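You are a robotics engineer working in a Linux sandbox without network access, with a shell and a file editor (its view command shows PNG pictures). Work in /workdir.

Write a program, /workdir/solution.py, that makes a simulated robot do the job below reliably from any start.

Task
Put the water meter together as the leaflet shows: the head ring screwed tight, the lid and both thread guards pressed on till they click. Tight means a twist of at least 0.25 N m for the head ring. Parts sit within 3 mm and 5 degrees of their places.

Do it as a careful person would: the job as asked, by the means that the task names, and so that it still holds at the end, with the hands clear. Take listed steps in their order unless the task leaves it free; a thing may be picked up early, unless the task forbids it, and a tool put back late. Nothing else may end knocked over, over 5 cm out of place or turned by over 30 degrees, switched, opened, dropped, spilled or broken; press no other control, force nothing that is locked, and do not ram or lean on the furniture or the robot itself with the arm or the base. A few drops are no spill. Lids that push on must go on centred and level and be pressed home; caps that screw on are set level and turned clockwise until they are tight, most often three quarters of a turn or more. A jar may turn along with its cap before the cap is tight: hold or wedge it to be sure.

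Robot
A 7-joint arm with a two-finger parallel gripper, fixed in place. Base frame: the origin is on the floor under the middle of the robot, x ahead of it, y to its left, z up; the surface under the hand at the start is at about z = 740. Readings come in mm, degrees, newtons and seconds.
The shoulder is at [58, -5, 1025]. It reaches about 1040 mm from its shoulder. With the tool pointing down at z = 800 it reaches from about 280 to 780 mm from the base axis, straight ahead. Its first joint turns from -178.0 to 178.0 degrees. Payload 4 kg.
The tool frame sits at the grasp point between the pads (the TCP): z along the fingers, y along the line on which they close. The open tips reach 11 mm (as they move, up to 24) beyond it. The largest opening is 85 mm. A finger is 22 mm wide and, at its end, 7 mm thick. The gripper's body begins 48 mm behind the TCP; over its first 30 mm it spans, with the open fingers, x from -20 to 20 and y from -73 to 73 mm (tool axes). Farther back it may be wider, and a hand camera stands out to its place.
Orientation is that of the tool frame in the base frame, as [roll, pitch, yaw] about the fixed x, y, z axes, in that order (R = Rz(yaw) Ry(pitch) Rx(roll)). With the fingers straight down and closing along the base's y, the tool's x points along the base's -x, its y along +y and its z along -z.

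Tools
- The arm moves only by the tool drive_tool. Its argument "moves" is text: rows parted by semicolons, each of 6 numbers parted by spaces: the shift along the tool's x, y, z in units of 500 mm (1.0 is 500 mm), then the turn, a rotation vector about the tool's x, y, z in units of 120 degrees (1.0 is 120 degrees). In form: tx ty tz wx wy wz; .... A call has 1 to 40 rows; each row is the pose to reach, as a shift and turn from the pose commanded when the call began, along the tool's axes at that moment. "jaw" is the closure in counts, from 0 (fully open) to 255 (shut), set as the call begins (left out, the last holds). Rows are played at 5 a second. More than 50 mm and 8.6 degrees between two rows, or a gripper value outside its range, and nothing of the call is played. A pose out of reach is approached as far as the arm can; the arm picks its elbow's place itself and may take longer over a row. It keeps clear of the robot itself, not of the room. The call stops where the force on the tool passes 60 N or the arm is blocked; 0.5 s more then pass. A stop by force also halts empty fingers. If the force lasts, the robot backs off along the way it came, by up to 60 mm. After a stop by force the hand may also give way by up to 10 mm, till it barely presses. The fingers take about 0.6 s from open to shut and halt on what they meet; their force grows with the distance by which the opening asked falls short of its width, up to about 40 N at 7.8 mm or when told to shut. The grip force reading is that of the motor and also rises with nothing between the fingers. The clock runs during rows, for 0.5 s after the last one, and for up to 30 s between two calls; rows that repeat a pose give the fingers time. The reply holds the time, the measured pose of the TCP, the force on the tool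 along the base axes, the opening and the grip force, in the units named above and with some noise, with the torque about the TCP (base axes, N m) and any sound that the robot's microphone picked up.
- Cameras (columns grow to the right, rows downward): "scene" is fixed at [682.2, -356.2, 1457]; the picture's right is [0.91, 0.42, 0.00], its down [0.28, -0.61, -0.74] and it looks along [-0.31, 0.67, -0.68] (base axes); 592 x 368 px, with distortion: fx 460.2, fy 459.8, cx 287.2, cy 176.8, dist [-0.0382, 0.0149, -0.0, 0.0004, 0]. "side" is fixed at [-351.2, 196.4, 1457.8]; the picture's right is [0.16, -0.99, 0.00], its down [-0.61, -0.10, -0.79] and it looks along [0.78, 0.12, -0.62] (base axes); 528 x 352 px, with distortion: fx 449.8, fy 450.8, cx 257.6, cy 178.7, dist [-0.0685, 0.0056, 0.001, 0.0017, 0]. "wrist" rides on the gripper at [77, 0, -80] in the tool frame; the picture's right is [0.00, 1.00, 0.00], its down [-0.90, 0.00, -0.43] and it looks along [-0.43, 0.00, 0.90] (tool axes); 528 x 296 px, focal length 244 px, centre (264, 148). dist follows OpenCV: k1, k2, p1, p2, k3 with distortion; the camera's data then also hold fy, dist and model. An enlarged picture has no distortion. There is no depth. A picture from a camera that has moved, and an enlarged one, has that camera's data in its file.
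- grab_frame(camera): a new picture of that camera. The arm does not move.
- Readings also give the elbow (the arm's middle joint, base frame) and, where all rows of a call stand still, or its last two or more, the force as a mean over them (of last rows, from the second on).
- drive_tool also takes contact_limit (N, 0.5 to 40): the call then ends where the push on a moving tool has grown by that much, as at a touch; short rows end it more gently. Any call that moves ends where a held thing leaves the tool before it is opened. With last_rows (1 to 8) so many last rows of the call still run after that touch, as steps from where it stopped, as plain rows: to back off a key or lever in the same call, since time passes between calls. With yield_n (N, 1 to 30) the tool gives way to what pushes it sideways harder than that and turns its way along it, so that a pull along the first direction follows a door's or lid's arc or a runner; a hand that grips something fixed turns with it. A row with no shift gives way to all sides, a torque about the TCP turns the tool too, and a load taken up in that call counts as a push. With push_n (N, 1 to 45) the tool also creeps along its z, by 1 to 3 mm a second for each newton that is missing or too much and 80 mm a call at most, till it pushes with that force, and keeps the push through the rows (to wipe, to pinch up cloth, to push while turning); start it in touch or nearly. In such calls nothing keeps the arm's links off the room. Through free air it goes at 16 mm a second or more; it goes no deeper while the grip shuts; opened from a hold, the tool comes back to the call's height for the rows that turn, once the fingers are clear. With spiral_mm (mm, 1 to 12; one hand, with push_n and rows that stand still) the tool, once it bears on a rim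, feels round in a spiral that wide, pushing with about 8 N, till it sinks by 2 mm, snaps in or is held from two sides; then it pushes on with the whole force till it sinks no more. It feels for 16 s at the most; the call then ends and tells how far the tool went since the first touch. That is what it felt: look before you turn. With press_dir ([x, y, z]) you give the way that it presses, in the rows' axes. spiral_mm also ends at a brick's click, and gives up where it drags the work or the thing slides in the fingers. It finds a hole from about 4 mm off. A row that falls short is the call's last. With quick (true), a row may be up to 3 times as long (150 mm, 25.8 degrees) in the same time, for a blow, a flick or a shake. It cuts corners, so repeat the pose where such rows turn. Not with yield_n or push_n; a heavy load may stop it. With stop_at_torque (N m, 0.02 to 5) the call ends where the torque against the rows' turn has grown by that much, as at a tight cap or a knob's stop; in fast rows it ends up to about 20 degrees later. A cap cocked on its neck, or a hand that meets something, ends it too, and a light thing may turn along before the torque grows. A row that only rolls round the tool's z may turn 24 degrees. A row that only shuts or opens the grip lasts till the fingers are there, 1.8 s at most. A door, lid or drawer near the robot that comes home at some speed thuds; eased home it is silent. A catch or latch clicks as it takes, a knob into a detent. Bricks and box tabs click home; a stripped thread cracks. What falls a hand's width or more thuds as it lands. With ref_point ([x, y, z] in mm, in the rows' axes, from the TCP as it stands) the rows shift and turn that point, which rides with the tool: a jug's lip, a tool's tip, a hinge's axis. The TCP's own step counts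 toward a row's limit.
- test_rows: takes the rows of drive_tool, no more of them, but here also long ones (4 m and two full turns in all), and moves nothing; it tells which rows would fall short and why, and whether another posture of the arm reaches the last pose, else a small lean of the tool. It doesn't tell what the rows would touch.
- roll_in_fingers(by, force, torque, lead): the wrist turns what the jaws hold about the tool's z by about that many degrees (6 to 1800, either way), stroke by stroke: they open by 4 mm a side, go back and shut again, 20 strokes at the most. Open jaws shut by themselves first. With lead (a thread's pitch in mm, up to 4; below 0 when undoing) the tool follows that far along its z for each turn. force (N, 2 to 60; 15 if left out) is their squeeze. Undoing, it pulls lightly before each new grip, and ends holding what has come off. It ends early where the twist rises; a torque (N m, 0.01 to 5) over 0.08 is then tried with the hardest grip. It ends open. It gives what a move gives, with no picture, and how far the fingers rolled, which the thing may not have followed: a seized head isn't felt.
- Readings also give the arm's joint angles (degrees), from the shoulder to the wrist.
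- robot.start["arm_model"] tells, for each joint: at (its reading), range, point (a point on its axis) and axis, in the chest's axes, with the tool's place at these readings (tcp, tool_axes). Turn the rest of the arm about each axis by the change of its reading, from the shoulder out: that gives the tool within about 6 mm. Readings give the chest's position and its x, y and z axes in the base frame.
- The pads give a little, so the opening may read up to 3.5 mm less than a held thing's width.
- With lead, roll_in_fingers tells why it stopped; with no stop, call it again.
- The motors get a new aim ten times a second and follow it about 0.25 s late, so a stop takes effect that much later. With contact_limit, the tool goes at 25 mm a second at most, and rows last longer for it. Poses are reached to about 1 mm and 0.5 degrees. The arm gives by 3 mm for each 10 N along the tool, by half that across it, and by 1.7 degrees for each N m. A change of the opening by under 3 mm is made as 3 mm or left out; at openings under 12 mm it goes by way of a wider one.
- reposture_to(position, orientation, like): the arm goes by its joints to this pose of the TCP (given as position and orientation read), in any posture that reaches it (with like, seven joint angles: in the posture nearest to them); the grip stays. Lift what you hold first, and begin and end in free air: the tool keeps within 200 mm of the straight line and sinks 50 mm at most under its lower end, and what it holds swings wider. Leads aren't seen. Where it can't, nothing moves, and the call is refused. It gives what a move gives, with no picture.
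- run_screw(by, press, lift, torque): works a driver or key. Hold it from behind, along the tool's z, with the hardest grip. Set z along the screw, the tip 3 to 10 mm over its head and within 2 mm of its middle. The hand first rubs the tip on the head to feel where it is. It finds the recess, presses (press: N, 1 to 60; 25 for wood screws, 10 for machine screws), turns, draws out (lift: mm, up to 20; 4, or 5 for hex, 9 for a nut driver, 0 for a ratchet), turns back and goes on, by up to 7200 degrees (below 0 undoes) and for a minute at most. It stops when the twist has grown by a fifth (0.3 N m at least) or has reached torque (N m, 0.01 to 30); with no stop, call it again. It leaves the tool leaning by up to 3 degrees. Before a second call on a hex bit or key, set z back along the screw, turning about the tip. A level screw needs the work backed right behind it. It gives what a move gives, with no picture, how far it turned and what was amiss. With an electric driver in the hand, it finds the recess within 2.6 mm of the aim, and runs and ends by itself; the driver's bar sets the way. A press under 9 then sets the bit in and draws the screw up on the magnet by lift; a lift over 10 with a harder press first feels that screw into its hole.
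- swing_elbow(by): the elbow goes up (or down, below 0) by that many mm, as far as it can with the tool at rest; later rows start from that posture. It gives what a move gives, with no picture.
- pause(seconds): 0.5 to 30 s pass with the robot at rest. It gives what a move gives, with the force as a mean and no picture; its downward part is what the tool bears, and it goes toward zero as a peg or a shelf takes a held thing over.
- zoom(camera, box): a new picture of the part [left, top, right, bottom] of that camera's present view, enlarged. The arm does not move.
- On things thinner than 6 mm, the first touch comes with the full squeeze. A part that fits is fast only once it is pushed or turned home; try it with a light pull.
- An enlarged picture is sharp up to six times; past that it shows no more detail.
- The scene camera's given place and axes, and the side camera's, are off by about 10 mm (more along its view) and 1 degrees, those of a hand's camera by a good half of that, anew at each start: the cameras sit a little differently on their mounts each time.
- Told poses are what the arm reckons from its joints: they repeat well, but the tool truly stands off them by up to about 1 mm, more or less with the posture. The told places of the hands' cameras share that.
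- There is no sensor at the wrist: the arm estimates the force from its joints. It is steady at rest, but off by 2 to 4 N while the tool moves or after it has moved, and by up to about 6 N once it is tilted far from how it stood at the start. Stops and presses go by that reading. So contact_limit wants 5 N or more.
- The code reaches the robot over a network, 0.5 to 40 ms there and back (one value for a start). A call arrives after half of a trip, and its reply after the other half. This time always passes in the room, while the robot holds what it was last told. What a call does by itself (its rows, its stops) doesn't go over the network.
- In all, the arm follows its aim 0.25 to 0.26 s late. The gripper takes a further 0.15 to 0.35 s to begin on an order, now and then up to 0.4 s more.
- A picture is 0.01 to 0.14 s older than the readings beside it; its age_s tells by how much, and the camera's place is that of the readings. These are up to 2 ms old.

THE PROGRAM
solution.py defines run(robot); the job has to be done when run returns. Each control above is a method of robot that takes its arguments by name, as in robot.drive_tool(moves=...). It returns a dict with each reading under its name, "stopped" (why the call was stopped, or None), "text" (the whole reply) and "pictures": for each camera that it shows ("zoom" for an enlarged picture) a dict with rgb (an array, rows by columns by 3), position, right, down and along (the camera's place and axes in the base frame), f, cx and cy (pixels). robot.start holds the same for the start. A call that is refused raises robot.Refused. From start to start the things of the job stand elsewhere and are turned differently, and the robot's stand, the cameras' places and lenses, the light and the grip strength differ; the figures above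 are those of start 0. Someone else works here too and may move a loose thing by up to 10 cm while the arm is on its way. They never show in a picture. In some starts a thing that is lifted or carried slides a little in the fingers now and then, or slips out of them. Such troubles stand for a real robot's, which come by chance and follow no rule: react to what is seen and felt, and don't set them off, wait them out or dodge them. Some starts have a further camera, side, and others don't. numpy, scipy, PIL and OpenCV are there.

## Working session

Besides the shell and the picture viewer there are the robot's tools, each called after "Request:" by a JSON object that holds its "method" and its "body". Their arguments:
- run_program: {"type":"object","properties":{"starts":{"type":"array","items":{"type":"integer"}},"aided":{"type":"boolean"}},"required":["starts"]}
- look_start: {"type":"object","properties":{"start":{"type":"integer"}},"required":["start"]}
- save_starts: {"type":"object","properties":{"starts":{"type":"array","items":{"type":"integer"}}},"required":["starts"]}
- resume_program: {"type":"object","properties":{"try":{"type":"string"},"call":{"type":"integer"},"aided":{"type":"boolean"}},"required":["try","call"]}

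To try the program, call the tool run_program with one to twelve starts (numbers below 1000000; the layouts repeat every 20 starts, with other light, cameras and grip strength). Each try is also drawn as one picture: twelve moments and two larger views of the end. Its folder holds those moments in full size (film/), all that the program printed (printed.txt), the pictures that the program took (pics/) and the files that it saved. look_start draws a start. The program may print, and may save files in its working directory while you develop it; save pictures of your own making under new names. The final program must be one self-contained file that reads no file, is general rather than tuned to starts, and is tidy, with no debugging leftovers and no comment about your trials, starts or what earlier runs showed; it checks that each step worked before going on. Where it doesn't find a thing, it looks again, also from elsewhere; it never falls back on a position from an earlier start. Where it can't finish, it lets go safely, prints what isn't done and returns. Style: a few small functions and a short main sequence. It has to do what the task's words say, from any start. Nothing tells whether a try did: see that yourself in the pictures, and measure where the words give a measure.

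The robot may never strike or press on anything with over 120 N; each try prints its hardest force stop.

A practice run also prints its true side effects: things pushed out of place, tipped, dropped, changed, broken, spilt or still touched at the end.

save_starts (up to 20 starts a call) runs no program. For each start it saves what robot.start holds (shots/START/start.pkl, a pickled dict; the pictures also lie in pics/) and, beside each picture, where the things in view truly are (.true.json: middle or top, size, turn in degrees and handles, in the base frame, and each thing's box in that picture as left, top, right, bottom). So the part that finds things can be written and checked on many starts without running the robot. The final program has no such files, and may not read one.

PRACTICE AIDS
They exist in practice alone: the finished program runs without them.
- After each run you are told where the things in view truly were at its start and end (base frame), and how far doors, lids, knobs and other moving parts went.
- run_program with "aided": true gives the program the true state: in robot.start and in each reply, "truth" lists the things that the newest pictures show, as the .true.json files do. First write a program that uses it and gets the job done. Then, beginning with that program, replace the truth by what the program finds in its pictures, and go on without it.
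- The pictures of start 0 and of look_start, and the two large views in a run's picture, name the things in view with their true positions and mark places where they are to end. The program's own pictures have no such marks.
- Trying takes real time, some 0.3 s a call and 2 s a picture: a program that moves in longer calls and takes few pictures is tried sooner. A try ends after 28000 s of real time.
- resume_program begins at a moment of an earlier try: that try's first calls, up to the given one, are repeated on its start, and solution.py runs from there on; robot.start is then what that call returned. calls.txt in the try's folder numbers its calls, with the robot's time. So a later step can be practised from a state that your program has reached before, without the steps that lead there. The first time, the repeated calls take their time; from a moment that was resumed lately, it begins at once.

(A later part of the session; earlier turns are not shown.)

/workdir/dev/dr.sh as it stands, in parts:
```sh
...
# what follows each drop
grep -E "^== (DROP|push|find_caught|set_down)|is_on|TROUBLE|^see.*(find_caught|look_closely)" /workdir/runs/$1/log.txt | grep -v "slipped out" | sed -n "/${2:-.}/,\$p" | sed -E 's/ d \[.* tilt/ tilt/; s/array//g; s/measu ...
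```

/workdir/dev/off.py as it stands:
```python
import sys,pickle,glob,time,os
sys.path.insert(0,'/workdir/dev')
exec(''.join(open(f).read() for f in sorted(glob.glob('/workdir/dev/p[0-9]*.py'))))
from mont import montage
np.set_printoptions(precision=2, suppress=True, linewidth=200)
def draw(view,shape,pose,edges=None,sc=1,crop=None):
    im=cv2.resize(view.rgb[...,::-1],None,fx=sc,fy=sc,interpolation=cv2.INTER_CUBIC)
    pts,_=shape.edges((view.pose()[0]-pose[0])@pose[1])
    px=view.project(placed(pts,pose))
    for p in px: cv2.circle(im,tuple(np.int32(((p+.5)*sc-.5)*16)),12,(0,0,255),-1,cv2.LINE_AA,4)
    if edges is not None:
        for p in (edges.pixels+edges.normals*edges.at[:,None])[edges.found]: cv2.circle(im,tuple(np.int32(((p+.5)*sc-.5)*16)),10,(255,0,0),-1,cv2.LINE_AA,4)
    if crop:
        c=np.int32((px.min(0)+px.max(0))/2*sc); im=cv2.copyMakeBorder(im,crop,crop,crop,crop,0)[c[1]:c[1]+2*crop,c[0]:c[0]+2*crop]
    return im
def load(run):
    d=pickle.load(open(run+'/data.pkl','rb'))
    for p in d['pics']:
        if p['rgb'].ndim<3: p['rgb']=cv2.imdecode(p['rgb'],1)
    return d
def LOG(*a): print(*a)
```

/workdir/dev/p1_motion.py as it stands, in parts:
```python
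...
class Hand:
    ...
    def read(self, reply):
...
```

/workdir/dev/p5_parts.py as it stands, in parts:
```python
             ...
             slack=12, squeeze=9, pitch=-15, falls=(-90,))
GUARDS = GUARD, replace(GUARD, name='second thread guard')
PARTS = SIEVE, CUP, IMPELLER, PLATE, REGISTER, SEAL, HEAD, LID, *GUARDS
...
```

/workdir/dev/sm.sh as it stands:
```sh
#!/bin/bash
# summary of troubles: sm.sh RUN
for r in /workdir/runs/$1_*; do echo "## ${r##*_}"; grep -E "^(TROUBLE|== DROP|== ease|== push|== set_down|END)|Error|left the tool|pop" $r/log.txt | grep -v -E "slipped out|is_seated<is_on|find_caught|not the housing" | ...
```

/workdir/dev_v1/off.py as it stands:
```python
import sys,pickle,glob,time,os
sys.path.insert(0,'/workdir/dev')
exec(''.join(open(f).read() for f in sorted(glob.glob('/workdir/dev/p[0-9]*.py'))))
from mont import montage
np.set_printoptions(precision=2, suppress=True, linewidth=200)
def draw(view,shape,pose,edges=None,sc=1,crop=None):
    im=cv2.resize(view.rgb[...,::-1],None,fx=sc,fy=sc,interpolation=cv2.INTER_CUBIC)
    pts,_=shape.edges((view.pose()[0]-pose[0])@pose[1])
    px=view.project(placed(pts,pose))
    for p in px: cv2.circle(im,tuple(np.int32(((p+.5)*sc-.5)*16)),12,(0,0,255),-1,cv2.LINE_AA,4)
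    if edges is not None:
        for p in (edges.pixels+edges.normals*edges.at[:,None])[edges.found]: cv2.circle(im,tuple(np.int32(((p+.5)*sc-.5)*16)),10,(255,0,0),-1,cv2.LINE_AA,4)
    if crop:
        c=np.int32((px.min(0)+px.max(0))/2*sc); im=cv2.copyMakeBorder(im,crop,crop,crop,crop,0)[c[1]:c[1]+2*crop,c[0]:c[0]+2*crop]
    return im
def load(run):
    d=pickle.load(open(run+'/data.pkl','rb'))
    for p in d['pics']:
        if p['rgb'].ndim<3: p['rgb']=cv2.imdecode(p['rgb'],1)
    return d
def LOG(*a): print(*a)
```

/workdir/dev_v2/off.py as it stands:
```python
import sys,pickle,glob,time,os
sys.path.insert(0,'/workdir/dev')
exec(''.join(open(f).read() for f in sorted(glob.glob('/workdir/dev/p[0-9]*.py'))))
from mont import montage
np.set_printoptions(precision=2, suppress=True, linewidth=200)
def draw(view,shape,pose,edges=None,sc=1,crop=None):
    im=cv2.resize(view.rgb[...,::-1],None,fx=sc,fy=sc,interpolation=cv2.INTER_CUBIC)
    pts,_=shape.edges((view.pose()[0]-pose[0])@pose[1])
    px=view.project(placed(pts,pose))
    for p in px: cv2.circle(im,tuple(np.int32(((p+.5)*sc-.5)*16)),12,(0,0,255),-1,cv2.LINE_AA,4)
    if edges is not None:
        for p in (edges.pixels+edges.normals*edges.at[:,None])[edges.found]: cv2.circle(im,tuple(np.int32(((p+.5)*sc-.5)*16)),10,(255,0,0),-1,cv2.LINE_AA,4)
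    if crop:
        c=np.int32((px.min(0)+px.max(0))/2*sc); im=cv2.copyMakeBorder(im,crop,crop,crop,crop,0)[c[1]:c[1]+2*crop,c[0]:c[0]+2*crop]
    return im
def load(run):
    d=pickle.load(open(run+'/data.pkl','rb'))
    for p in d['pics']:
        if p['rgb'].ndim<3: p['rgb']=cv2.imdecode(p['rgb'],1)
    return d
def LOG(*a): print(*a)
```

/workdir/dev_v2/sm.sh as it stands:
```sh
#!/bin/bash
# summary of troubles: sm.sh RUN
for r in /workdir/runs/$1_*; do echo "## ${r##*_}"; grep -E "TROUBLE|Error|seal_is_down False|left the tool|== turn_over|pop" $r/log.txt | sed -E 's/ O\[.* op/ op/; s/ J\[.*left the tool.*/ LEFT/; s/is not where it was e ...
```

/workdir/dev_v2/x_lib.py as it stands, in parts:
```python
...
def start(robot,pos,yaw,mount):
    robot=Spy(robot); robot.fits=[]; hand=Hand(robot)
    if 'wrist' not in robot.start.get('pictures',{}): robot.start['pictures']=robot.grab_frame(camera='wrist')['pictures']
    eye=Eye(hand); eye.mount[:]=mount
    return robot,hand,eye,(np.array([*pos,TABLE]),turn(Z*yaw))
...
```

```bash
cd /workdir; sed -n '660,705p' runs/033_start25/log.txt | sed -E 's/ M\[[^]]*\]//; s/ F\[[^]]*\]//; s/ d \[.* tilt/ tilt/; s/ mean force.*//' | cut -c1-170; python3 - <<'E'
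import pickle
s=pickle.load(open('shots/0/start.pkl','rb'))
print(s['arm_model'])
E
grep -h -m1 "allow a turn" -r runs/033_start25/* | head -2
```

```text
see#461 ok head ring measure_loose<look_closely<note_parts<survey<locate [728.   306.82 767.88] tilt 95.7 sup 0.89 col True ('T', [728.0, 308.0, 768.0], 95)
-> choose_fallen_grasp (array([711.77, 321.63, 781.  ]), 'head', -42, 'pitch', -45)
  #462 t938.4 {'jaw': 64} r1 P[682.6, 336.6, 902.8] O[176.4, 1.8, 137.7] op64.4 g0.0 J[19, 69, -56, 28, 52, 90, 96]
  #463 t941.1  r11 P[712.0, 320.8, 899.7] O[-179.9, 45.0, 138.0] op64.4 g0.1 J[34, 68, -35, 43, 77, 87, 74]
  #464 t942.7  r5 P[711.4, 322.4, 850.6] O[-179.9, 45.0, 137.9] op64.4 g0.2 J[34, 71, -33, 44, 78, 84, 70]
  #465 zoom {'camera': 'wrist', 'box': [188, 22, 341, 176]} 
see#465 ok head ring grip<find_again [727.73 307.46 767.9 ] tilt 95.6 sup 0.83 col True ('T', [728.0, 308.0, 768.0], 95)
  #466 t944.7 {'contact_limit': 6} r3 P[712.0, 322.9, 825.6] O[180.0, 45.0, 137.4] op64.4 g0.1 J[34, 73, -32, 44, 78, 82, 69]
  #467 zoom {'camera': 'wrist', 'box': [184, 53, 344, 213]} 
see#467 ok head ring grip<find_again [727.93 307.52 768.24] tilt 95.6 sup 0.84 col True ('T', [728.0, 308.0, 768.0], 95)
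  #468 t947.5 {'contact_limit': 6} r4 P[712.4, 321.3, 782.1] O[180.0, 45.0, 137.4] op64.4 g0.0 J[34, 77, -33, 44, 80, 80, 66]
  #469 zoom {'camera': 'wrist', 'box': [175, 112, 358, 295]} 
see#469 ok head ring grip<find_again [727.72 307.72 768.08] tilt 95.8 sup 0.77 col False ('T', [728.0, 308.0, 768.0], 95)
  #470 t948.8 {'jaw': 133} r1 P[712.5, 321.1, 782.1] O[-180.0, 45.1, 137.9] op49.2 g39.5 J[34, 76, -33, 45, 80, 80, 65]
== set_down head ring # 470
  #471 test_rows {} every row is in reach
-> choose_rest ((array([599.65, 233.44, 790.45]), 'head', -120, 'pitch', 51), 'tip', 0)
  #472 t951.2  r3 P[712.4, 321.2, 798.7] O[-179.8, 44.8, 137.7] op48.4 g45.7 J[34, 75, -33, 44, 79, 81, 67]
  #473 t954.5  r14 P[586.3, 303.6, 799.6] O[-179.8, 44.8, 137.7] op48.4 g45.7 J[34, 64, -34, 76, 78, 81, 44]
  #474 t955.5  r2 P[586.3, 303.6, 799.4] O[-179.8, 44.8, 137.7] op48.4 g45.6 J[34, 64, -34, 76, 78, 81, 44]
  #475 t960.8  r24 P[599.7, 233.9, 808.5] O[-179.6, -50.7, 59.5] op48.4 g45.9 J[-34, 72, -63, 110, 120, 12, -45]
  #476 t962.1 {'contact_limit': 6} r3 P[599.3, 232.9, 794.3] O[-179.6, -50.7, 59.5] op48.4 g45.9 J[-34, 75, -64, 110, 122, 13, -45]
  #477 t963.5 {'contact_limit': 6} r4 P[599.1, 234.8, 791.3] O[-179.6, -50.7, 59.5] op48.4 g45.7 J[-34, 76, -64, 110, 123, 14, -45]
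  #478 t964.6 {'jaw': 70} r1 P[599.6, 234.2, 790.8] O[-179.7, -50.7, 59.5] op62.0 g0.1 J[-34, 76, -64, 110, 123, 14, -45]
  #479 t966.4  r6 P[599.8, 235.0, 836.1] O[-179.7, -50.7, 59.5] op62.0 g0.0 J[-33, 66, -61, 110, 114, 8, -44]
  #480 t967.3  r2 P[599.1, 234.2, 844.5] O[-179.6, -50.7, 59.5] op62.0 g0.1 J[-33, 64, -60, 111, 112, 6, -44]
  #481 t968.7  r4 P[599.5, 234.2, 899.6] O[-179.7, -50.7, 59.6] op62.0 g0.0 J[-26, 47, -46, 110, 111, -11, -54]
  #482 t973.1  r18 P[654.1, 249.2, 976.4] O[-179.0, -1.0, 2.0] op62.0 g0.0 J[43, 69, 100, 43, 97, -112, -175] out of reach, approached as far as the arm can: row 17 (row 
  #483 grab_frame {'camera': 'wrist'} 
  #484 zoom {'camera': 'wrist', 'box': [219, 100, 308, 189]} 
see#484 ok head ring measure_loose<note_parts<survey<locate<find_again [608.62 251.44 772.33] tilt 0.2 sup 0.89 col True ('T', [608.0, 251.0, 771.0], 0)
  #485 t987.7  r19 P[613.0, 301.0, 907.9] O[-179.9, -0.3, 84.5] op62.0 g0.0 J[54, 69, 88, 55, 108, -100, -93]
  #486 zoom {'camera': 'wrist', 'box': [211, 116, 322, 227]} 
see#486 ok head ring measure_loose<look_closely<note_parts<survey<locate [608.77 250.8  771.66] tilt 0.0 sup 0.91 col True ('T', [608.0, 251.0, 771.0], 0)
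  #487 t1001.6  r19 P[500.1, -90.4, 935.1] O[-179.8, 0.2, 0.0] op62.0 g0.0 J[33, 65, 104, 97, 117, -99, -111]
  #488 t1002.8 {'jaw': 1} r1 P[500.1, -90.4, 935.1] O[-179.8, 0.2, 0.0] op84.8 g0.0 J[33, 65, 104, 97, 117, -99, -111]
  #489 zoom {'camera': 'wrist', 'box': [224, 106, 309, 191]} 
see#489 ok dial register is_seated<is_on<check_beneath [500.4  -90.92 847.33] tilt 0.4 sup 0.72 col True ('T', [500.0, -90.0, 847.0], 0)
-> is_on ('dial register', True)
-> choose_grasp (array([608.77, 250.8 , 791.12]), 'head', -110, 'pitch', 0)
  #490 t1004.1 {'jaw': 64} r1 P[500.1, -90.4, 935.1] O[-179.9, 0.2, 0.0] op64.0 g0.0 J[33, 65, 104, 97, 117, -99, -111]
  #491 t1008.1  r17 P[609.4, 251.0, 899.5] O[-179.9, 0.4, 70.0] op64.0 g0.1 J[54, 70, 90, 63, 108, -100, -99]
  #492 t1009.4  r4 P[607.9, 251.5, 861.4] O[-179.9, 0.3, 70.0] op64.0 g0.0 J[54, 72, 89, 67, 107, -96, -97]
  #493 zoom {'camera': 'wrist', 'box': [204, 84, 330, 210]} 
see#493 ok head ring grip<pick [608.71 251.15 771.83] tilt 0.0 sup 0.93 col True ('T', [608.0, 251.0, 771.0], 0)
  #494 t1011.3 {'contact_limit': 6} r3 P[609.0, 250.9, 836.7] O[-179.9, 0.3, 69.9] op64.0 g0.0 J[55, 75, 88, 68, 105, -94, -96]
{'at': [-20.04, 23.41, -61.59, 86.94, 20.53, 82.05, 137.53], 'range': [[-175.0, 175.0], [-126.0, 126.0], [-175.0, 175.0], [2.0, 145.0], [-175.0, 175.0], [-117.0, 117.0], [-175.0, 175.0]], 'point': [[60.0, 0.0, -128.4], [58.2, -5.1, 0.0], [134.5, -39.7, 193.1], [209.2, -63.7, 388.4], [357.7, 80.3, 361.5], [434.9, 151.2, 346.6], [434.4, 151.4, 179.2]], 'axis': [[0.0, 0.0, 1.0], [0.3426, 0.9395, 0.0], [-0.3732, 0.1361, -0.9177], [-0.5953, 0.7236, 0.3494], [-0.7305, -0.6685, 0.1398], [-0.6749, 0.7379, 0.0023], [0.0027, -0.0007, 1.0]], 'slides': [False, False, False, False, False, False, False], 'tcp': [434.0, 151.5, 37.1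], 'tool_axes': [[-1.0, 0.0005, 0.0027], [0.0005, 1.0, 0.0007], [-0.0027, 0.0007, -1.0]]}
                extra=[l for l in r['text'].split('\n') if l.split(':')[0] not in ('time_s','position','orientation','contact_force','moment','opening','grasp_force','joint angles','elbow','chest position','chest axes',"joints allow a turn about the tool's z of")]
```

```bash
cd /workdir; python3 - <<'E'
import pickle,glob
for f in sorted(glob.glob('shots/*/start.pkl'),key=lambda f:int(f.split('/')[1]))[:22]:
    s=pickle.load(open(f,'rb')); print(f.split('/')[1],s['position'],s['orientation'],[round(j) for j in s['joint angles']])
E
python3 - <<'E'
import re,glob,numpy as np
for f in sorted(glob.glob('/workdir/runs/03[123]_*/log.txt')):
    J=np.array([eval(m) for m in re.findall(r' J(\[[^]]*\])',open(f).read())])
    print(f.split('/')[3],J.min(0),J.max(0))
E
```

```text
0 [434.0, 151.7, 1062.1] [180.0, -0.2, -180.0] [-20, 23, -62, 87, 20, 82, 138]
1 [401.0, 212.4, 1088.9] [179.9, -0.1, 180.0] [6, 15, -34, 84, 8, 84, 140]
2 [413.2, 232.5, 1114.1] [-180.0, 0.0, 179.9] [22, 16, -16, 76, 4, 89, 142]
3 [191.8, 323.2, 1096.2] [-180.0, 0.0, -179.9] [68, 5, 0, 92, 0, 83, 112]
4 [192.0, 417.3, 1020.1] [-179.9, 0.0, -179.9] [72, 19, -1, 88, 0, 73, 108]
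5 [442.1, 119.9, 1023.8] [179.9, -0.1, 179.9] [-24, 24, -59, 93, 21, 75, 141]
6 [403.6, 162.4, 1041.6] [-180.0, 0.0, 180.0] [-10, 16, -46, 94, 12, 75, 143]
7 [259.7, 357.1, 1020.2] [180.0, 0.0, -180.0] [58, 16, -3, 93, 1, 71, 118]
8 [256.5, 381.3, 1044.9] [180.0, 0.0, -180.0] [62, 17, -1, 86, 0, 77, 117]
9 [308.8, 341.0, 1021.7] [180.0, 0.0, 180.0] [52, 17, -2, 91, 1, 72, 126]
10 [261.0, -378.4, 1064.5] [179.9, 0.1, 179.8] [-61, 16, 1, 84, 0, 80, -118]
11 [370.8, 271.8, 1009.8] [-180.0, 0.0, 180.0] [33, 17, -10, 94, 3, 70, 136]
12 [472.1, 269.0, 1024.4] [-180.0, 0.0, -179.9] [23, 27, -16, 76, 8, 78, 141]
13 [337.6, 283.0, 1022.2] [180.0, 0.0, 180.0] [41, 14, -5, 95, 1, 71, 133]
14 [25.2, 438.6, 1092.5] [179.9, 0.0, 180.0] [96, 17, 2, 77, 0, 86, 86]
15 [-2.4, 376.4, 1105.6] [179.9, 0.0, -180.0] [98, 9, -1, 85, 0, 85, 81]
16 [536.6, 88.2, 1013.0] [180.0, 0.0, -180.0] [-20, 36, -55, 78, 29, 81, 146]
17 [308.5, 341.2, 1081.4] [-179.8, 0.2, -179.9] [54, 15, 0, 82, 0, 83, 126]
18 [-52.2, 421.5, 1010.3] [-180.0, 0.0, -180.0] [89, 21, -22, 89, 8, 72, 68]
19 [525.8, 136.5, 1076.5] [-180.0, 0.0, 180.0] [-9, 30, -46, 69, 21, 89, 147]
031_start11 [  31   12  -21    1  -34   40 -159] [ 75  85  38 101  16  99 147]
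031_start13 [  18   12  -48   26  -37   27 -173] [ 74  62  53 133  71 103 149]
031_start15 [  26   12  -30   20  -56   37 -166] [100  69  70 107  35 103 157]
031_start16 [ -19   20  -59   25  -34   28 -169] [ 54  69  37 117  53 101 133]
031_start17 [ -6  12 -36  24 -41  26 -74] [ 97  70  60 125  27 103 149]
031_start18 [ 32  12  -6  16 -39  37 -74] [ 86  64  52 108   6  96 150]
031_start19 [   6   21  -62   35  -29   32 -170] [ 65  63  37 114  51  96 132]
031_start6 [   1   17  -49    1  -40   43 -156] [ 78  83  41  94  46 106 161]
032_start23 [  27   10  -24   21  -53   42 -146] [110  64  67 111  12 106 152]
032_start24 [ -1  12   8  25 -94  28 -70] [ 88  83  77 123  -7 108 161]
032_start26 [  37   12    2   25  -48   45 -165] [107  63  58 101  -2  99 152]
032_start31 [ -2  12 -40  23 -48  40 -97] [ 88  78  45  97   6 100 151]
032_start37 [   4   11  -87   24  -48  -62 -141] [108 105  75 133 151 117 152]
032_start38 [  2  12 -65  26 -46 -26 -84] [100  82  61 128  43 103 152]
033_start25 [-116    4  -72   28  -45 -118 -176] [ 76  89 135 140 156 101 140]
033_start27 [   3   12  -48   21  -40   23 -156] [108  77  53 130  64 104 148]
033_start28 [ -41   12  -77   23  -41    5 -170] [ 91 100  53 110  50 117 149]
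033_start29 [ -37   12  -79   26  -56  -19 -175] [ 98  94  74 130  58 105 166]
033_start30 [-130   10  -73   22  -82   10 -166] [ 20  86  55 140  92 103 145]
033_start32 [   4   30  -81   21  -24   42 -165] [ 85  78  29  91  65 102 121]
```

```bash
cd /workdir; sed -n '/DROP seal/,/fit_part head/p' runs/033_start27/log.txt | grep -E "choose_grasp|TROUBLE|jaw': (23|24|25)|contact_limit|see.*ok seal ring grip|push_clear" | sed -E 's/ M\[[^]]*\]//; s/ J\[[^]]*\]//; s/ d \[.* tilt/ tilt/; s/ mean force.*//; s/the force on the tool.*/touch/' | cut -c1-150 | head -48
```

```text
TROUBLE a part slipped out of the fingers carry<slip_on_seal
-> choose_grasp (array([509.37, 379.63, 767.06]), 'head', -140, 'pitch', -15)
see#305 ok seal ring grip<pick_seal<pick [488.43 394.99 742.24] tilt 0.0 sup 0.67 col True
  #306 t466.3 {'contact_limit': 6} r4 P[509.0, 379.9, 791.7] O[-179.7, 15.0, 40.2] F[0.3, 0.0, -0.5] op15.9 g0.2
see#307 ok seal ring grip<pick_seal<pick [488.38 395.   742.36] tilt 0.0 sup 0.62 col True
  #308 t468.1 {'contact_limit': 6} r3 P[508.6, 380.1, 767.4] O[-179.7, 15.1, 40.3] F[0.9, 0.5, -1.5] op15.9 g0.1
see#309 ok seal ring grip<pick_seal<pick [488.61 395.23 742.46] tilt 0.0 sup 0.59 col True
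  #310 t469.3 {'jaw': 255} r1 P[509.3, 380.9, 769.5] O[-179.7, 14.9, 40.2] F[0.8, -0.7, 1.5] op0.0 g31.0
TROUBLE the seal ring is not in the fingers check_grip<grip<pick_seal<pick
== push_clear seal ring # 320
  #321 t494.9 {'jaw': 255} r1 P[479.0, 448.8, 877.6] O[-180.0, 0.1, 102.7] F[-0.5, -1.0, -1.2] op0.0 g32.5
  #325 t504.8 {'contact_limit': 6} r5 P[468.8, 438.0, 774.8] O[-180.0, 0.0, 30.1] F[0.1, -1.8, 1.4] op0.0 g32.4
  #326 t506.1 {'contact_limit': 8} r13 P[472.1, 431.0, 774.8] O[-180.0, 0.0, 30.2] F[0.5, -0.4, -2.2] op0.0 g32.8 stopped in row 4: touch
-> choose_grasp (array([510.03, 382.65, 766.58]), 'head', -140, 'pitch', -10)
see#348 ok seal ring grip<pick_seal<pick [490.54 399.41 742.13] tilt 0.0 sup 0.67 col True
  #349 t546.9 {'contact_limit': 6} r4 P[509.9, 382.5, 791.6] O[-179.9, 9.9, 40.1] F[1.4, 0.8, -0.8] op15.2 g0.0
see#350 ok seal ring grip<pick_seal<pick [490.74 399.38 742.29] tilt 0.0 sup 0.61 col True
  #351 t548.6 {'contact_limit': 6} r3 P[510.0, 383.0, 766.6] O[-179.9, 9.9, 40.1] F[-1.3, 0.2, -0.3] op15.2 g0.1
see#352 ok seal ring grip<pick_seal<pick [490.53 399.32 742.47] tilt 0.0 sup 0.57 col True
  #353 t549.8 {'jaw': 255} r1 P[510.9, 383.4, 769.0] O[180.0, 9.7, 40.0] F[0.0, -0.7, 2.8] op0.0 g31.1
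TROUBLE the seal ring is not in the fingers check_grip<grip<pick_seal<pick
== push_clear seal ring # 363
  #364 t574.5 {'jaw': 255} r1 P[482.5, 453.5, 877.8] O[180.0, 0.1, 102.8] F[-0.8, -0.3, -2.4] op0.0 g32.8
  #368 t584.4 {'contact_limit': 6} r5 P[471.6, 442.6, 774.2] O[-179.9, 0.2, 30.0] F[-0.3, -0.4, -0.7] op0.0 g32.9
  #369 t585.6 {'contact_limit': 8} r13 P[475.8, 435.1, 774.8] O[180.0, 0.2, 30.0] F[0.8, -0.3, 1.2] op0.0 g32.8 stopped in row 4: touch
-> choose_grasp (array([511.98, 386.96, 765.9 ]), 'head', -140, 'pitch', -5)
see#391 ok seal ring grip<pick_seal<pick [494.   404.76 742.29] tilt 0.0 sup 0.68 col True ('T', [494.0, 406.0, 742.0], 180)
  #392 t626.0 {'contact_limit': 6} r5 P[512.4, 387.4, 790.4] O[-179.7, 5.0, 39.9] F[0.8, -0.8, -1.2] op15.5 g0.0
see#393 ok seal ring grip<pick_seal<pick [493.99 404.78 742.35] tilt 0.0 sup 0.64 col True ('T', [494.0, 406.0, 742.0], 180)
  #394 t627.8 {'contact_limit': 6} r3 P[511.3, 386.6, 766.6] O[-179.7, 5.0, 39.9] F[-0.7, -0.7, -0.2] op15.5 g0.0
see#395 ok seal ring grip<pick_seal<pick [493.95 404.56 742.5 ] tilt 0.0 sup 0.62 col True ('T', [494.0, 406.0, 742.0], 180)
  #396 t628.9 {'jaw': 255} r1 P[511.4, 387.3, 768.3] O[-179.7, 4.8, 39.9] F[0.1, 0.2, 1.7] op0.0 g30.7
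TROUBLE the seal ring is not in the fingers check_grip<grip<pick_seal<pick
== push_clear seal ring # 406
  #407 t653.6 {'jaw': 255} r1 P[483.0, 453.6, 876.2] O[179.9, 0.0, 103.0] F[-2.0, -0.8, -1.4] op0.0 g33.2
  #411 t663.5 {'contact_limit': 6} r6 P[472.8, 443.6, 774.2] O[-179.8, 0.0, 30.2] F[-0.2, 0.6, 1.3] op0.0 g32.3
  #412 t666.6 {'contact_limit': 8} r13 P[500.5, 395.2, 772.8] O[-179.8, -0.1, 30.2] F[-0.9, 0.1, -2.7] op0.0 g32.9
-> choose_grasp (array([514.19, 388.46, 766.58]), 'head', -140, 'pitch', -10)
see#434 ok seal ring grip<pick_seal<pick [494.86 405.15 742.13] tilt 0.0 sup 0.67 col True ('T', [495.0, 406.0, 742.0], 180)
  #435 t706.6 {'contact_limit': 6} r4 P[514.2, 388.0, 791.5] O[179.9, 10.2, 40.1] F[-0.2, 0.5, -0.6] op15.2 g0.1
see#436 ok seal ring grip<pick_seal<pick [494.92 405.37 742.17] tilt 0.0 sup 0.6 col True ('T', [495.0, 406.0, 742.0], 180)
  #437 t708.4 {'contact_limit': 6} r3 P[514.1, 389.1, 766.9] O[179.9, 10.2, 40.1] F[-1.4, -0.1, 0.1] op15.2 g0.1
see#438 ok seal ring grip<pick_seal<pick [495.19 405.41 742.28] tilt 0.0 sup 0.59 col True ('T', [495.0, 406.0, 742.0], 180)
  #439 t709.8 {'jaw': 255} r1 P[514.9, 389.9, 769.0] O[179.9, 10.0, 40.1] F[-0.5, 1.3, 3.8] op0.0 g30.7
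TROUBLE the seal ring is not in the fingers check_grip<grip<pick_seal<pick
== push_clear seal ring # 449
  #450 t734.7 {'jaw': 255} r1 P[485.0, 455.2, 877.3] O[179.9, 0.2, 103.2] F[-1.1, 0.1, -0.6] op0.0 g33.0
  #454 t744.7 {'contact_limit': 6} r5 P[465.5, 436.8, 775.0] O[-179.9, 0.0, 30.2] F[0.2, -1.3, 2.0] op0.0 g33.1 stopped in row 5: touch
```

```bash
cd /workdir; grep -E "^-> (calibrate|spot_leaflet)|DROP" runs/033_start27/log.txt | cut -c1-120; sed -n '/DROP seal/,/fit_part head/p' runs/033_start27/log.txt | grep -E "choose_grasp|jaw': 255.*op[1-9]" | cut -c1-130; cd dev; cat sf.py | head -30; python3 sf.py 033_start27 305 309 348 352 2>&1 | tail -1
```

```text
-> calibrate (array([417.97, 430.92, 740.  ]), -45.2, array([-5.2 ,  5.64,  0.43,  0.22,  0.36, -0.16]))
-> spot_leaflet (array([596.42, 482.61, 740.  ]), -43, 420)
== DROP bearing plate off 41 z 125 # 148
== DROP seal ring off 29 z 140 # 279
== DROP head ring off 59 z 139 # 599
-> choose_grasp (array([509.37, 379.63, 767.06]), 'head', -140, 'pitch', -15)
-> choose_grasp (array([510.03, 382.65, 766.58]), 'head', -140, 'pitch', -10)
-> choose_grasp (array([511.98, 386.96, 765.9 ]), 'head', -140, 'pitch', -5)
-> choose_grasp (array([514.19, 388.46, 766.58]), 'head', -140, 'pitch', -10)
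-> choose_grasp (array([514.52, 388.65, 765.9 ]), 'head', -140, 'pitch', -5)
-> choose_grasp (array([515.58, 390.11, 765.87]), 'head', -140, 'pitch', -5)
-> choose_grasp (array([512.57, 388.86, 765.05]), 'head', -150, 'pitch', 0)
  #566 t947.1 {'jaw': 255} r1 P[512.6, 388.5, 764.7] O[-179.8, 0.3, 30.4] F[0.0, 1.1, 0.4] M[-0.03, 0.23, 0.0] op5.9 g39.2 J[38, 5
from off import *
# sf.py run[,run] patterns [cols]
ims=[];lab=[]
for run in sys.argv[1].split(','):
  pat=sys.argv[2].split(',') if len(sys.argv)>2 else ['']
  d=load(glob.glob(f'/workdir/runs/*{run}')[0]); parts={p.name:p.shape for p in PARTS}
  for i,tag,pose in d['fits']:
    n=d['pics'][i]['n']
    if not any((p in tag if not p.isdigit() else int(p)==n) for p in pat): continue
    sh=next((s for n,s in parts.items() if tag.startswith(n)),HOUSING)
    v=View(d['pics'][i],d['mount']); ims.append(draw(v,sh,pose,crop=150)); lab.append(f"{n} {tag}")
montage(ims[:30],int(sys.argv[3]) if len(sys.argv)>3 else 5,labels=lab)
```

View /workdir/tmp/a.png

```text
read_image /workdir/tmp/a.png failed: ret.returncode=1, ret.stderr=b'convert: the picture is 92700x300 pixels; each side may be at most 4096\n'
```

```bash
cd /workdir/dev; python3 sf.py 033_start27 305,309,348,565 4 2>&1 | tail -1
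```

```text
(no output)
```

View /workdir/tmp/a.png

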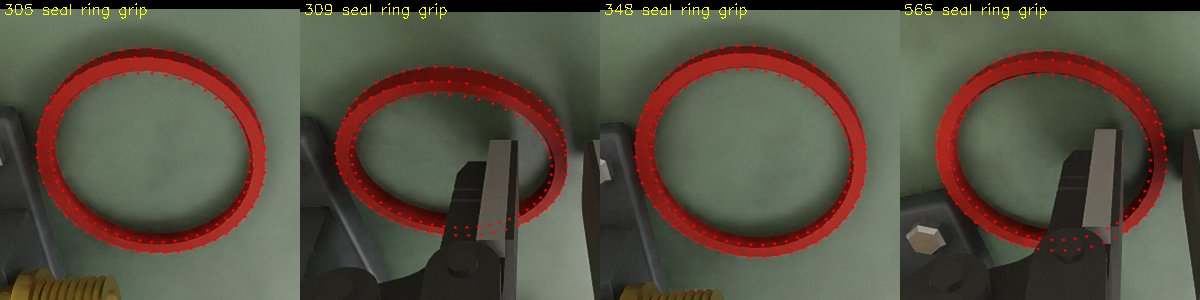

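```bash
cd /workdir/dev; ./sm.sh 033 | cut -c1-900; sed -n '/DROP second/,$p' ../runs/033_start28/log.txt | grep -E "choose_|TROUBLE|touch|stopped|see.*ok second thread guard (grip|find_mouth)|push_clear|set_down" | sed -E 's/ M\[[^]]*\]//; s/ J\[[^]]*\]//; s/ d \[.* tilt/ tilt/; s/ mean force.*//; s/the force on the tool.*/touch/; s/second thread guard/G2/g; s/<[a-z_<]+//' | cut -c1-150 | head -30
```

```text
## start25
DROP sieve basket off 41 z 89;! sieve basket NOT THERE grip;push_clear sieve basket;set_down sieve basket;! sieve basket NOT THERE grip;push_clear sieve basket;set_down sieve basket;! sieve basket NOT THERE grip;DROP bearing plate off 42 z 125;set_down bearing plate;DROP head ring off 63 z 139;set_down head ring;! arm did not reach its place follow<skim<carry<carry<push_on_guard;set_down second thread guard;9 ! arm did not reach its place follow<travel<move<look_at_seat<is_seated;END;
## start27
DROP bearing plate off 41 z 125;set_down bearing plate;! dial register NOT THERE grip;DROP seal ring off 29 z 140;! seal ring is not in the fingers check_grip<grip<pick_seal<pick;push_clear seal ring;! seal ring is not in the fingers check_grip<grip<pick_seal<pick;push_clear seal ring;! seal ring is not in the fingers check_grip<grip<pick_seal<pick;push_clear seal ring;! seal ring is not in the fingers check_grip<grip<pick_seal<pick;push_clear seal ring;! seal ring is not in the fingers check_grip<grip<pick_seal<pick;push_clear seal ring;! seal ring is not in the fingers check_grip<grip<pick_seal<pick;push_clear seal ring;DROP head ring off 59 z 139;! head ring is nowhere to be seen locate<find_again;END;
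## start28
DROP sieve basket off 105 z 78;DROP measuring cup off 17 z 96;4 ! measuring cup NOT THERE grip;DROP impeller off 97 z 106;DROP dial register off 25 z 125;set_down dial register;! dial register is out of reach roomiest<choose_rest<set_down;set_down dial register;! dial register is out of reach roomiest<choose_rest<set_down;! dial register NOT THERE grip;2 set_down dial register;DROP dial lid off 20 z 145;set_down dial lid;DROP thread guard off 1 z 59;DROP second thread guard off 1 z 48;set_down second thread guard;! fingers met something at the second thread guard grip<pick;push_clear second thread guard;! fingers met something at the second thread guard grip<pick;push_clear second thread guard;! fingers met something at the second thread guard grip<pick;push_clear second thread guard;END;
## start29
! measuring cup NOT THERE grip;DROP head ring off 16 z 141;set_down head ring;DROP thread guard off 0 z 53;set_down thread guard;DROP second thread guard off 1 z 69;set_down second thread guard;END;
## start30
#83 t109.7  r16 P[401.5, -98.1, 805.3] op32.8 g0.1 LEFT;! impeller NOT THERE grip;DROP impeller off 45 z 106;2 ! fingers met something at the impeller grip<find_again;push_clear impeller;set_down impeller;#397 t778.0  r23 P[492.6, -259.7, 829.3] op52.4 g0.0 LEFT;! second thread guard NOT THERE find_mouth;END;
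## start32
DROP sieve basket off 26 z 88;DROP measuring cup off 11 z 97;2 ! measuring cup NOT THERE grip;! impeller NOT THERE grip;DROP bearing plate off 38 z 125;set_down bearing plate;DROP seal ring off 97 z 139;DROP head ring off 2 z 140;END;
TROUBLE a part slipped out of the fingers carry
TROUBLE the G2 is not where it was expected is_seated
-> choose_fallen_grasp (array([428.78, 369.19, 766.66]), 'head', 122, 'pitch', -30)
see#683 ok G2 grip [424.12 375.6  749.93] tilt 90.6 sup 0.93 col True ('T', [339.0, 510.0, 777.0], 90) ('T', [425.0, 375.0, 749.0], 180)
see#685 ok G2 grip [424.48 375.25 749.97] tilt 90.6 sup 0.95 col True ('T', [339.0, 510.0, 777.0], 90) ('T', [425.0, 375.0, 749.0], 180)
see#687 ok G2 grip [424.44 375.21 750.22] tilt 90.6 sup 0.97 col True ('T', [339.0, 510.0, 777.0], 90) ('T', [425.0, 375.0, 749.0], 180)
== set_down G2 # 688
-> choose_rest ((array([427.62, 358.75, 764.43]), 'head', -80, 'pitch', 60), 'tip', 0)
see#708 ok G2 find_mouth [424.49 374.86 754.12] tilt 0.5 sup 0.91 col True ('T', [339.0, 510.0, 777.0], 90) ('T', [425.0, 377.0, 756.0], 90)
see#714 ok G2 find_mouth [424.18 376.99 754.45] tilt 0.9 sup 0.77 col True ('T', [339.0, 510.0, 777.0], 90) ('T', [425.0, 377.0, 756.0], 90)
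-> choose_grasp (array([423.66, 378.79, 765.64]), 'head', -80, 'pitch', -10)
see#721 ok G2 grip [424.47 375.26 754.8 ] tilt 0.3 sup 0.95 col True ('T', [339.0, 510.0, 777.0], 90) ('T', [425.0, 377.0, 756.0], 90)
see#723 ok G2 grip [424.64 374.66 754.93] tilt 0.3 sup 0.77 col True ('T', [339.0, 510.0, 777.0], 90) ('T', [425.0, 377.0, 756.0], 90)
  #724 t1321.0 {'contact_limit': 6} r4 P[423.2, 378.7, 802.4] O[179.5, 10.0, 100.1] F[-0.6, 1.4, 0.0] op45.2 g0.1 stopped in row 1: touch
TROUBLE the fingers met something at the G2 grip
TROUBLE the G2 is not where it was expected is_seated
== push_clear G2 # 736
see#757 ok G2 find_mouth [378.39 348.38 753.97] tilt 0.3 sup 0.82 col True ('T', [339.0, 510.0, 777.0], 90) ('T', [379.0, 350.0, 756.0], 90)
see#763 ok G2 find_mouth [378.58 350.14 753.98] tilt 0.3 sup 0.77 col True ('T', [339.0, 510.0, 777.0], 90) ('T', [379.0, 350.0, 756.0], 90)
-> choose_grasp (array([378.19, 358.18, 766.57]), 'head', -88, 'pitch', -25)
see#770 ok G2 grip [381.61 347.21 754.  ] tilt 0.3 sup 0.45 col False ('T', [339.0, 510.0, 777.0], 90) ('T', [379.0, 350.0, 756.0], 90)
  #771 t1426.8 {'contact_limit': 6} r3 P[379.4, 357.4, 829.7] O[-179.6, 24.6, 90.9] F[-0.8, 0.6, 0.1] op46.7 g0.1 stopped in row 2: touch
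TROUBLE the fingers met something at the G2 grip
TROUBLE the G2 is not where it was expected is_seated
== push_clear G2 # 783
see#805 ok G2 find_mouth [338.97 377.82 756.17] tilt 0.5 sup 0.79 col True ('T', [339.0, 510.0, 777.0], 90) ('T', [339.0, 378.0, 756.0], 90)
see#811 ok G2 find_mouth [338.81 377.33 756.14] tilt 0.5 sup 0.54 col True ('T', [339.0, 510.0, 777.0], 90) ('T', [339.0, 378.0, 756.0], 90)
-> choose_grasp (array([341.04, 381.29, 767.59]), 'head', -122, 'pitch', -10)
see#818 ok G2 grip [338.92 378.15 756.14] tilt 0.5 sup 0.43 col True ('T', [339.0, 510.0, 777.0], 90) ('T', [339.0, 378.0, 756.0], 90)
see#820 ok G2 grip [335.93 379.   756.15] tilt 0.5 sup 0.48 col False ('T', [339.0, 510.0, 777.0], 90) ('T', [339.0, 378.0, 756.0], 90)
```

```bash
cd /workdir/dev; grep -E "^-> (calibrate|spot_leaflet)" ../runs/033_start28/log.txt | cut -c1-120; grep -E "^  #(719|720|722|724|768|769|771|816|817|819|821) " ../runs/033_start28/log.txt | sed -E 's/ mean force.*//; s/the force on the tool.*/touch/' | cut -c1-200;  python3 sf.py 033_start28 721,723,770,818,820 5 2>&1 | tail -1; ls ../runs/033_start28 ../runs/033_start28/film
```

```text
-> calibrate (array([381.41, 466.53, 740.  ]), -44.9, array([ 4.02, -2.32, -9.14, -0.36,  0.1 ,  0.41]))
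-> spot_leaflet (array([530.8 , 565.28, 740.  ]), -44, 420)
  #719 t1316.1  r19 P[423.2, 378.8, 909.2] O[179.5, 10.1, 100.1] F[-0.5, 2.0, -0.6] M[-0.23, -0.21, 0.16] op45.2 g0.0 J[34, 44, -33, 74, 30, 77, 30]
  #720 t1317.8  r6 P[423.2, 378.1, 835.3] O[179.5, 10.2, 100.1] F[-0.7, 0.8, 0.0] M[0.06, -0.17, 0.1] op45.2 g0.1 J[35, 50, -30, 79, 33, 67, 27]
  #722 t1319.8 {'contact_limit': 6} r3 P[423.0, 378.9, 805.5] O[179.5, 10.2, 100.1] F[-0.5, 0.7, -0.9] M[-0.03, -0.16, 0.1] op45.2 g0.0 J[35, 52, -29, 80, 34, 64, 26]
  #724 t1321.0 {'contact_limit': 6} r4 P[423.2, 378.7, 802.4] O[179.5, 10.0, 100.1] F[-0.6, 1.4, 0.0] M[-0.13, -0.18, 0.11] op45.2 g0.1 J[35, 52, -29, 80, 34, 63, 26] stopped in row 1: touch
  #768 t1423.7  r19 P[377.4, 358.7, 909.3] O[-179.6, 25.0, 91.5] F[-0.2, 0.1, -1.0] M[-0.01, -0.11, 0.15] op46.7 g0.1 J[45, 48, -24, 69, 28, 91, 20]
  #769 t1425.4  r6 P[378.0, 357.4, 835.6] O[-179.6, 25.1, 91.5] F[-0.1, 0.3, -1.3] M[-0.12, -0.12, 0.26] op46.7 g0.1 J[45, 53, -23, 74, 29, 82, 17]
  #771 t1426.8 {'contact_limit': 6} r3 P[379.4, 357.4, 829.7] O[-179.6, 24.6, 90.9] F[-0.8, 0.6, 0.1] M[0.05, -0.24, 0.22] op46.7 g0.1 J[45, 53, -23, 74, 29, 81, 17] stopped in row 2: touch
  #816 t1535.1  r19 P[340.6, 381.5, 908.8] O[179.4, 9.9, 57.5] F[-0.3, 0.7, -0.1] M[0.08, -0.08, 0.08] op46.7 g0.1 J[45, 38, -16, 82, 10, 72, -5]
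  #817 t1536.8  r6 P[340.8, 380.8, 837.6] O[179.3, 9.9, 57.5] F[-0.1, 0.3, -0.2] M[0.08, -0.04, 0.28] op46.7 g0.0 J[46, 43, -14, 86, 12, 62, -6]
  #819 t1538.8 {'contact_limit': 6} r4 P[340.2, 381.5, 808.2] O[179.3, 9.9, 57.5] F[0.1, 1.1, -0.2] M[-0.04, 0.06, 0.13] op46.7 g0.1 J[46, 46, -14, 88, 12, 58, -7]
  #821 t1540.2 {'contact_limit': 6} r4 P[340.6, 382.9, 801.2] O[179.6, 9.3, 58.2] F[-0.3, 0.0, 0.1] M[0.12, -0.05, 0.12] op46.7 g0.0 J[46, 46, -14, 88, 13, 57, -6] stopped in row 2: touch
../runs/033_start28:
calls.txt
data.pkl
film
film.png
log.txt
pics
printed.txt
solution.py

../runs/033_start28/film:
00_0s.png
01_55s.png
02_105s.png
03_169s.png
04_270s.png
05_377s.png
06_590s.png
07_808s.png
08_998s.png
09_1237s.png
10_1451s.png
11_1698s.png
```

View /workdir/tmp/a.png

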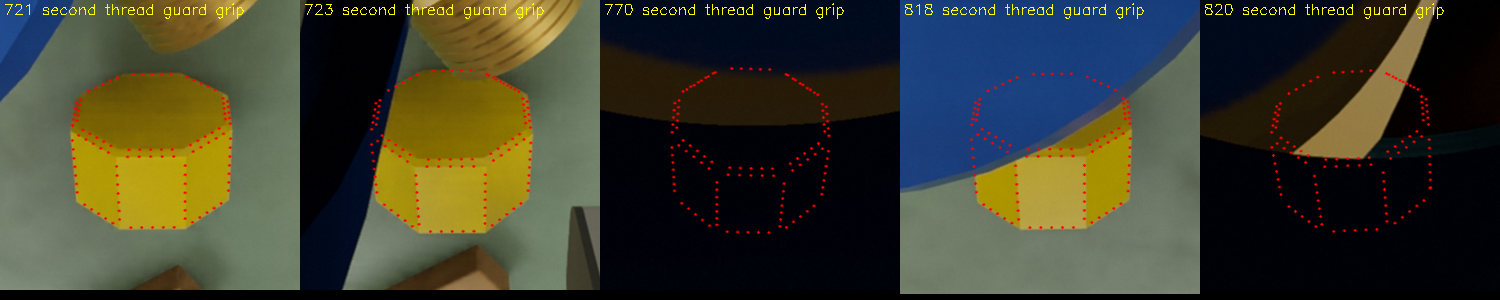

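```bash
cd /workdir/dev; for s in 28 32; do sed -n '/DROP measuring/,/fit_part impeller/p' ../runs/033_start$s/log.txt | grep -E "^see|choose_|TROUBLE|touch|stopped|push_clear|set_down|is_on" | sed -E 's/ M\[[^]]*\]//; s/ J\[[^]]*\]//; s/ d \[.* tilt/ tilt/; s/ mean force.*//; s/the force on the tool.*/touch/; s/measuring cup/C/g; s/<[a-z_<]+//' | grep -v TROUBLE | cut -c1-130 | head -22; echo; done
```

```text
see#97 NO C is_seated [382.95 466.56 808.54] tilt 1.6 sup 0.29 col True ('T', [371.0, 479.0, 832.0], 0)
-> is_on ('C', False)
see#101 ok C find_caught [379.39 466.32 830.67] tilt 50.5 sup 0.54 col True ('T', [371.0, 479.0, 832.0], 0)
-> choose_fallen_grasp (array([371.63, 478.21, 853.7 ]), 'head', -57, 'pitch', -30)
see#104 NO C grip [377.49 469.21 829.99] tilt 52.1 sup 0.31 col True ('T', [371.0, 479.0, 832.0], 0)
see#108 NO C is_seated [384.19 467.14 808.15] tilt 3.1 sup 0.32 col True ('T', [371.0, 479.0, 832.0], 0)
-> is_on ('C', False)
see#111 ok C find_caught [374.13 473.85 838.52] tilt 24.0 sup 0.6 col True ('T', [371.0, 479.0, 832.0], 0)
-> choose_grasp (array([368.08, 484.88, 866.81]), 'head', -80, 'pitch', -23)
see#114 NO C grip [373.2  474.91 838.3 ] tilt 19.5 sup 0.34 col True ('T', [371.0, 479.0, 832.0], 0)
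see#118 NO C is_seated [383.81 466.78 808.56] tilt 3.2 sup 0.29 col True ('T', [371.0, 479.0, 832.0], 0)
-> is_on ('C', False)
see#121 ok C find_caught [380.61 468.6  827.31] tilt 43.7 sup 0.54 col True ('T', [371.0, 479.0, 832.0], 0)
-> choose_fallen_grasp (array([370.95, 477.68, 851.36]), 'head', -43, 'pitch', -30)
see#124 NO C grip [379.26 468.38 827.04] tilt 44.3 sup 0.33 col True ('T', [371.0, 479.0, 832.0], 0)
see#128 NO C is_seated [382.95 466.65 808.57] tilt 1.3 sup 0.3 col True ('T', [371.0, 479.0, 832.0], 0)
-> is_on ('C', False)
see#131 ok C find_caught [380.61 468.75 827.22] tilt 43.7 sup 0.56 col True ('T', [371.0, 479.0, 832.0], 0)
-> choose_fallen_grasp (array([370.87, 477.75, 851.28]), 'head', -43, 'pitch', -30)
see#134 NO C grip [379.03 468.57 827.  ] tilt 44.4 sup 0.33 col True ('T', [371.0, 479.0, 832.0], 0)
see#138 NO C is_seated [384.29 467.09 807.61] tilt 3.2 sup 0.34 col True ('T', [371.0, 479.0, 832.0], 0)
-> is_on ('C', False)

see#119 NO C is_seated [489.98 432.76 808.8 ] tilt 2.9 sup 0.32 col True ('T', [475.0, 437.0, 832.0], 0)
-> is_on ('C', False)
see#123 ok C find_caught [484.47 430.05 827.96] tilt 38.7 sup 0.51 col True ('T', [475.0, 437.0, 832.0], 0)
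-> choose_fallen_grasp (array([474.75, 437.86, 852.69]), 'head', -39, 'pitch', -30)
see#126 NO C grip [482.01 431.78 827.65] tilt 40.2 sup 0.33 col True ('T', [475.0, 437.0, 832.0], 0)
see#130 NO C is_seated [488.91 433.62 807.67] tilt 2.1 sup 0.43 col True ('T', [475.0, 437.0, 832.0], 0)
-> is_on ('C', False)
see#133 ok C find_caught [484.43 430.08 828.43] tilt 38.8 sup 0.52 col True ('T', [475.0, 437.0, 832.0], 0)
-> choose_fallen_grasp (array([474.71, 437.93, 853.15]), 'head', -39, 'pitch', -30)
see#136 NO C grip [481.91 431.75 828.13] tilt 40.3 sup 0.34 col True ('T', [475.0, 437.0, 832.0], 0)
see#140 NO C is_seated [489.   433.8  807.62] tilt 2.4 sup 0.46 col True ('T', [475.0, 437.0, 832.0], 0)
-> is_on ('C', False)
see#143 ok C find_caught [475.25 437.53 832.37] tilt 0.3 sup 0.84 col True ('T', [475.0, 437.0, 832.0], 0)
-> choose_grasp (array([475.29, 437.37, 863.34]), 'head', -90, 'pitch', 0)
see#146 ok C grip [474.98 437.29 832.28] tilt 0.3 sup 0.85 col True ('T', [475.0, 437.0, 832.0], 0)
see#148 ok C grip [474.77 437.21 832.25] tilt 0.3 sup 0.93 col True ('T', [475.0, 437.0, 832.0], 0)
see#150 ok C grip [474.79 437.17 832.23] tilt 0.3 sup 0.89 col True ('T', [475.0, 437.0, 832.0], 0)
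see#155 ok C see_held [474.74 437.55 853.2 ] tilt 0.4 sup 0.88 col True ('T', [474.0, 437.0, 853.0], 0)
see#157 ok C see_held [488.09 432.02 851.49] tilt 0.3 sup 0.84 col True ('T', [488.0, 432.0, 852.0], 1)
see#159 ok C see_held [488.12 432.39 835.89] tilt 0.4 sup 0.85 col True ('T', [488.0, 432.0, 836.0], 1)
see#167 ok C is_seated [488.12 432.63 810.34] tilt 0.3 sup 0.78 col True ('T', [488.0, 432.0, 810.0], 0)
```

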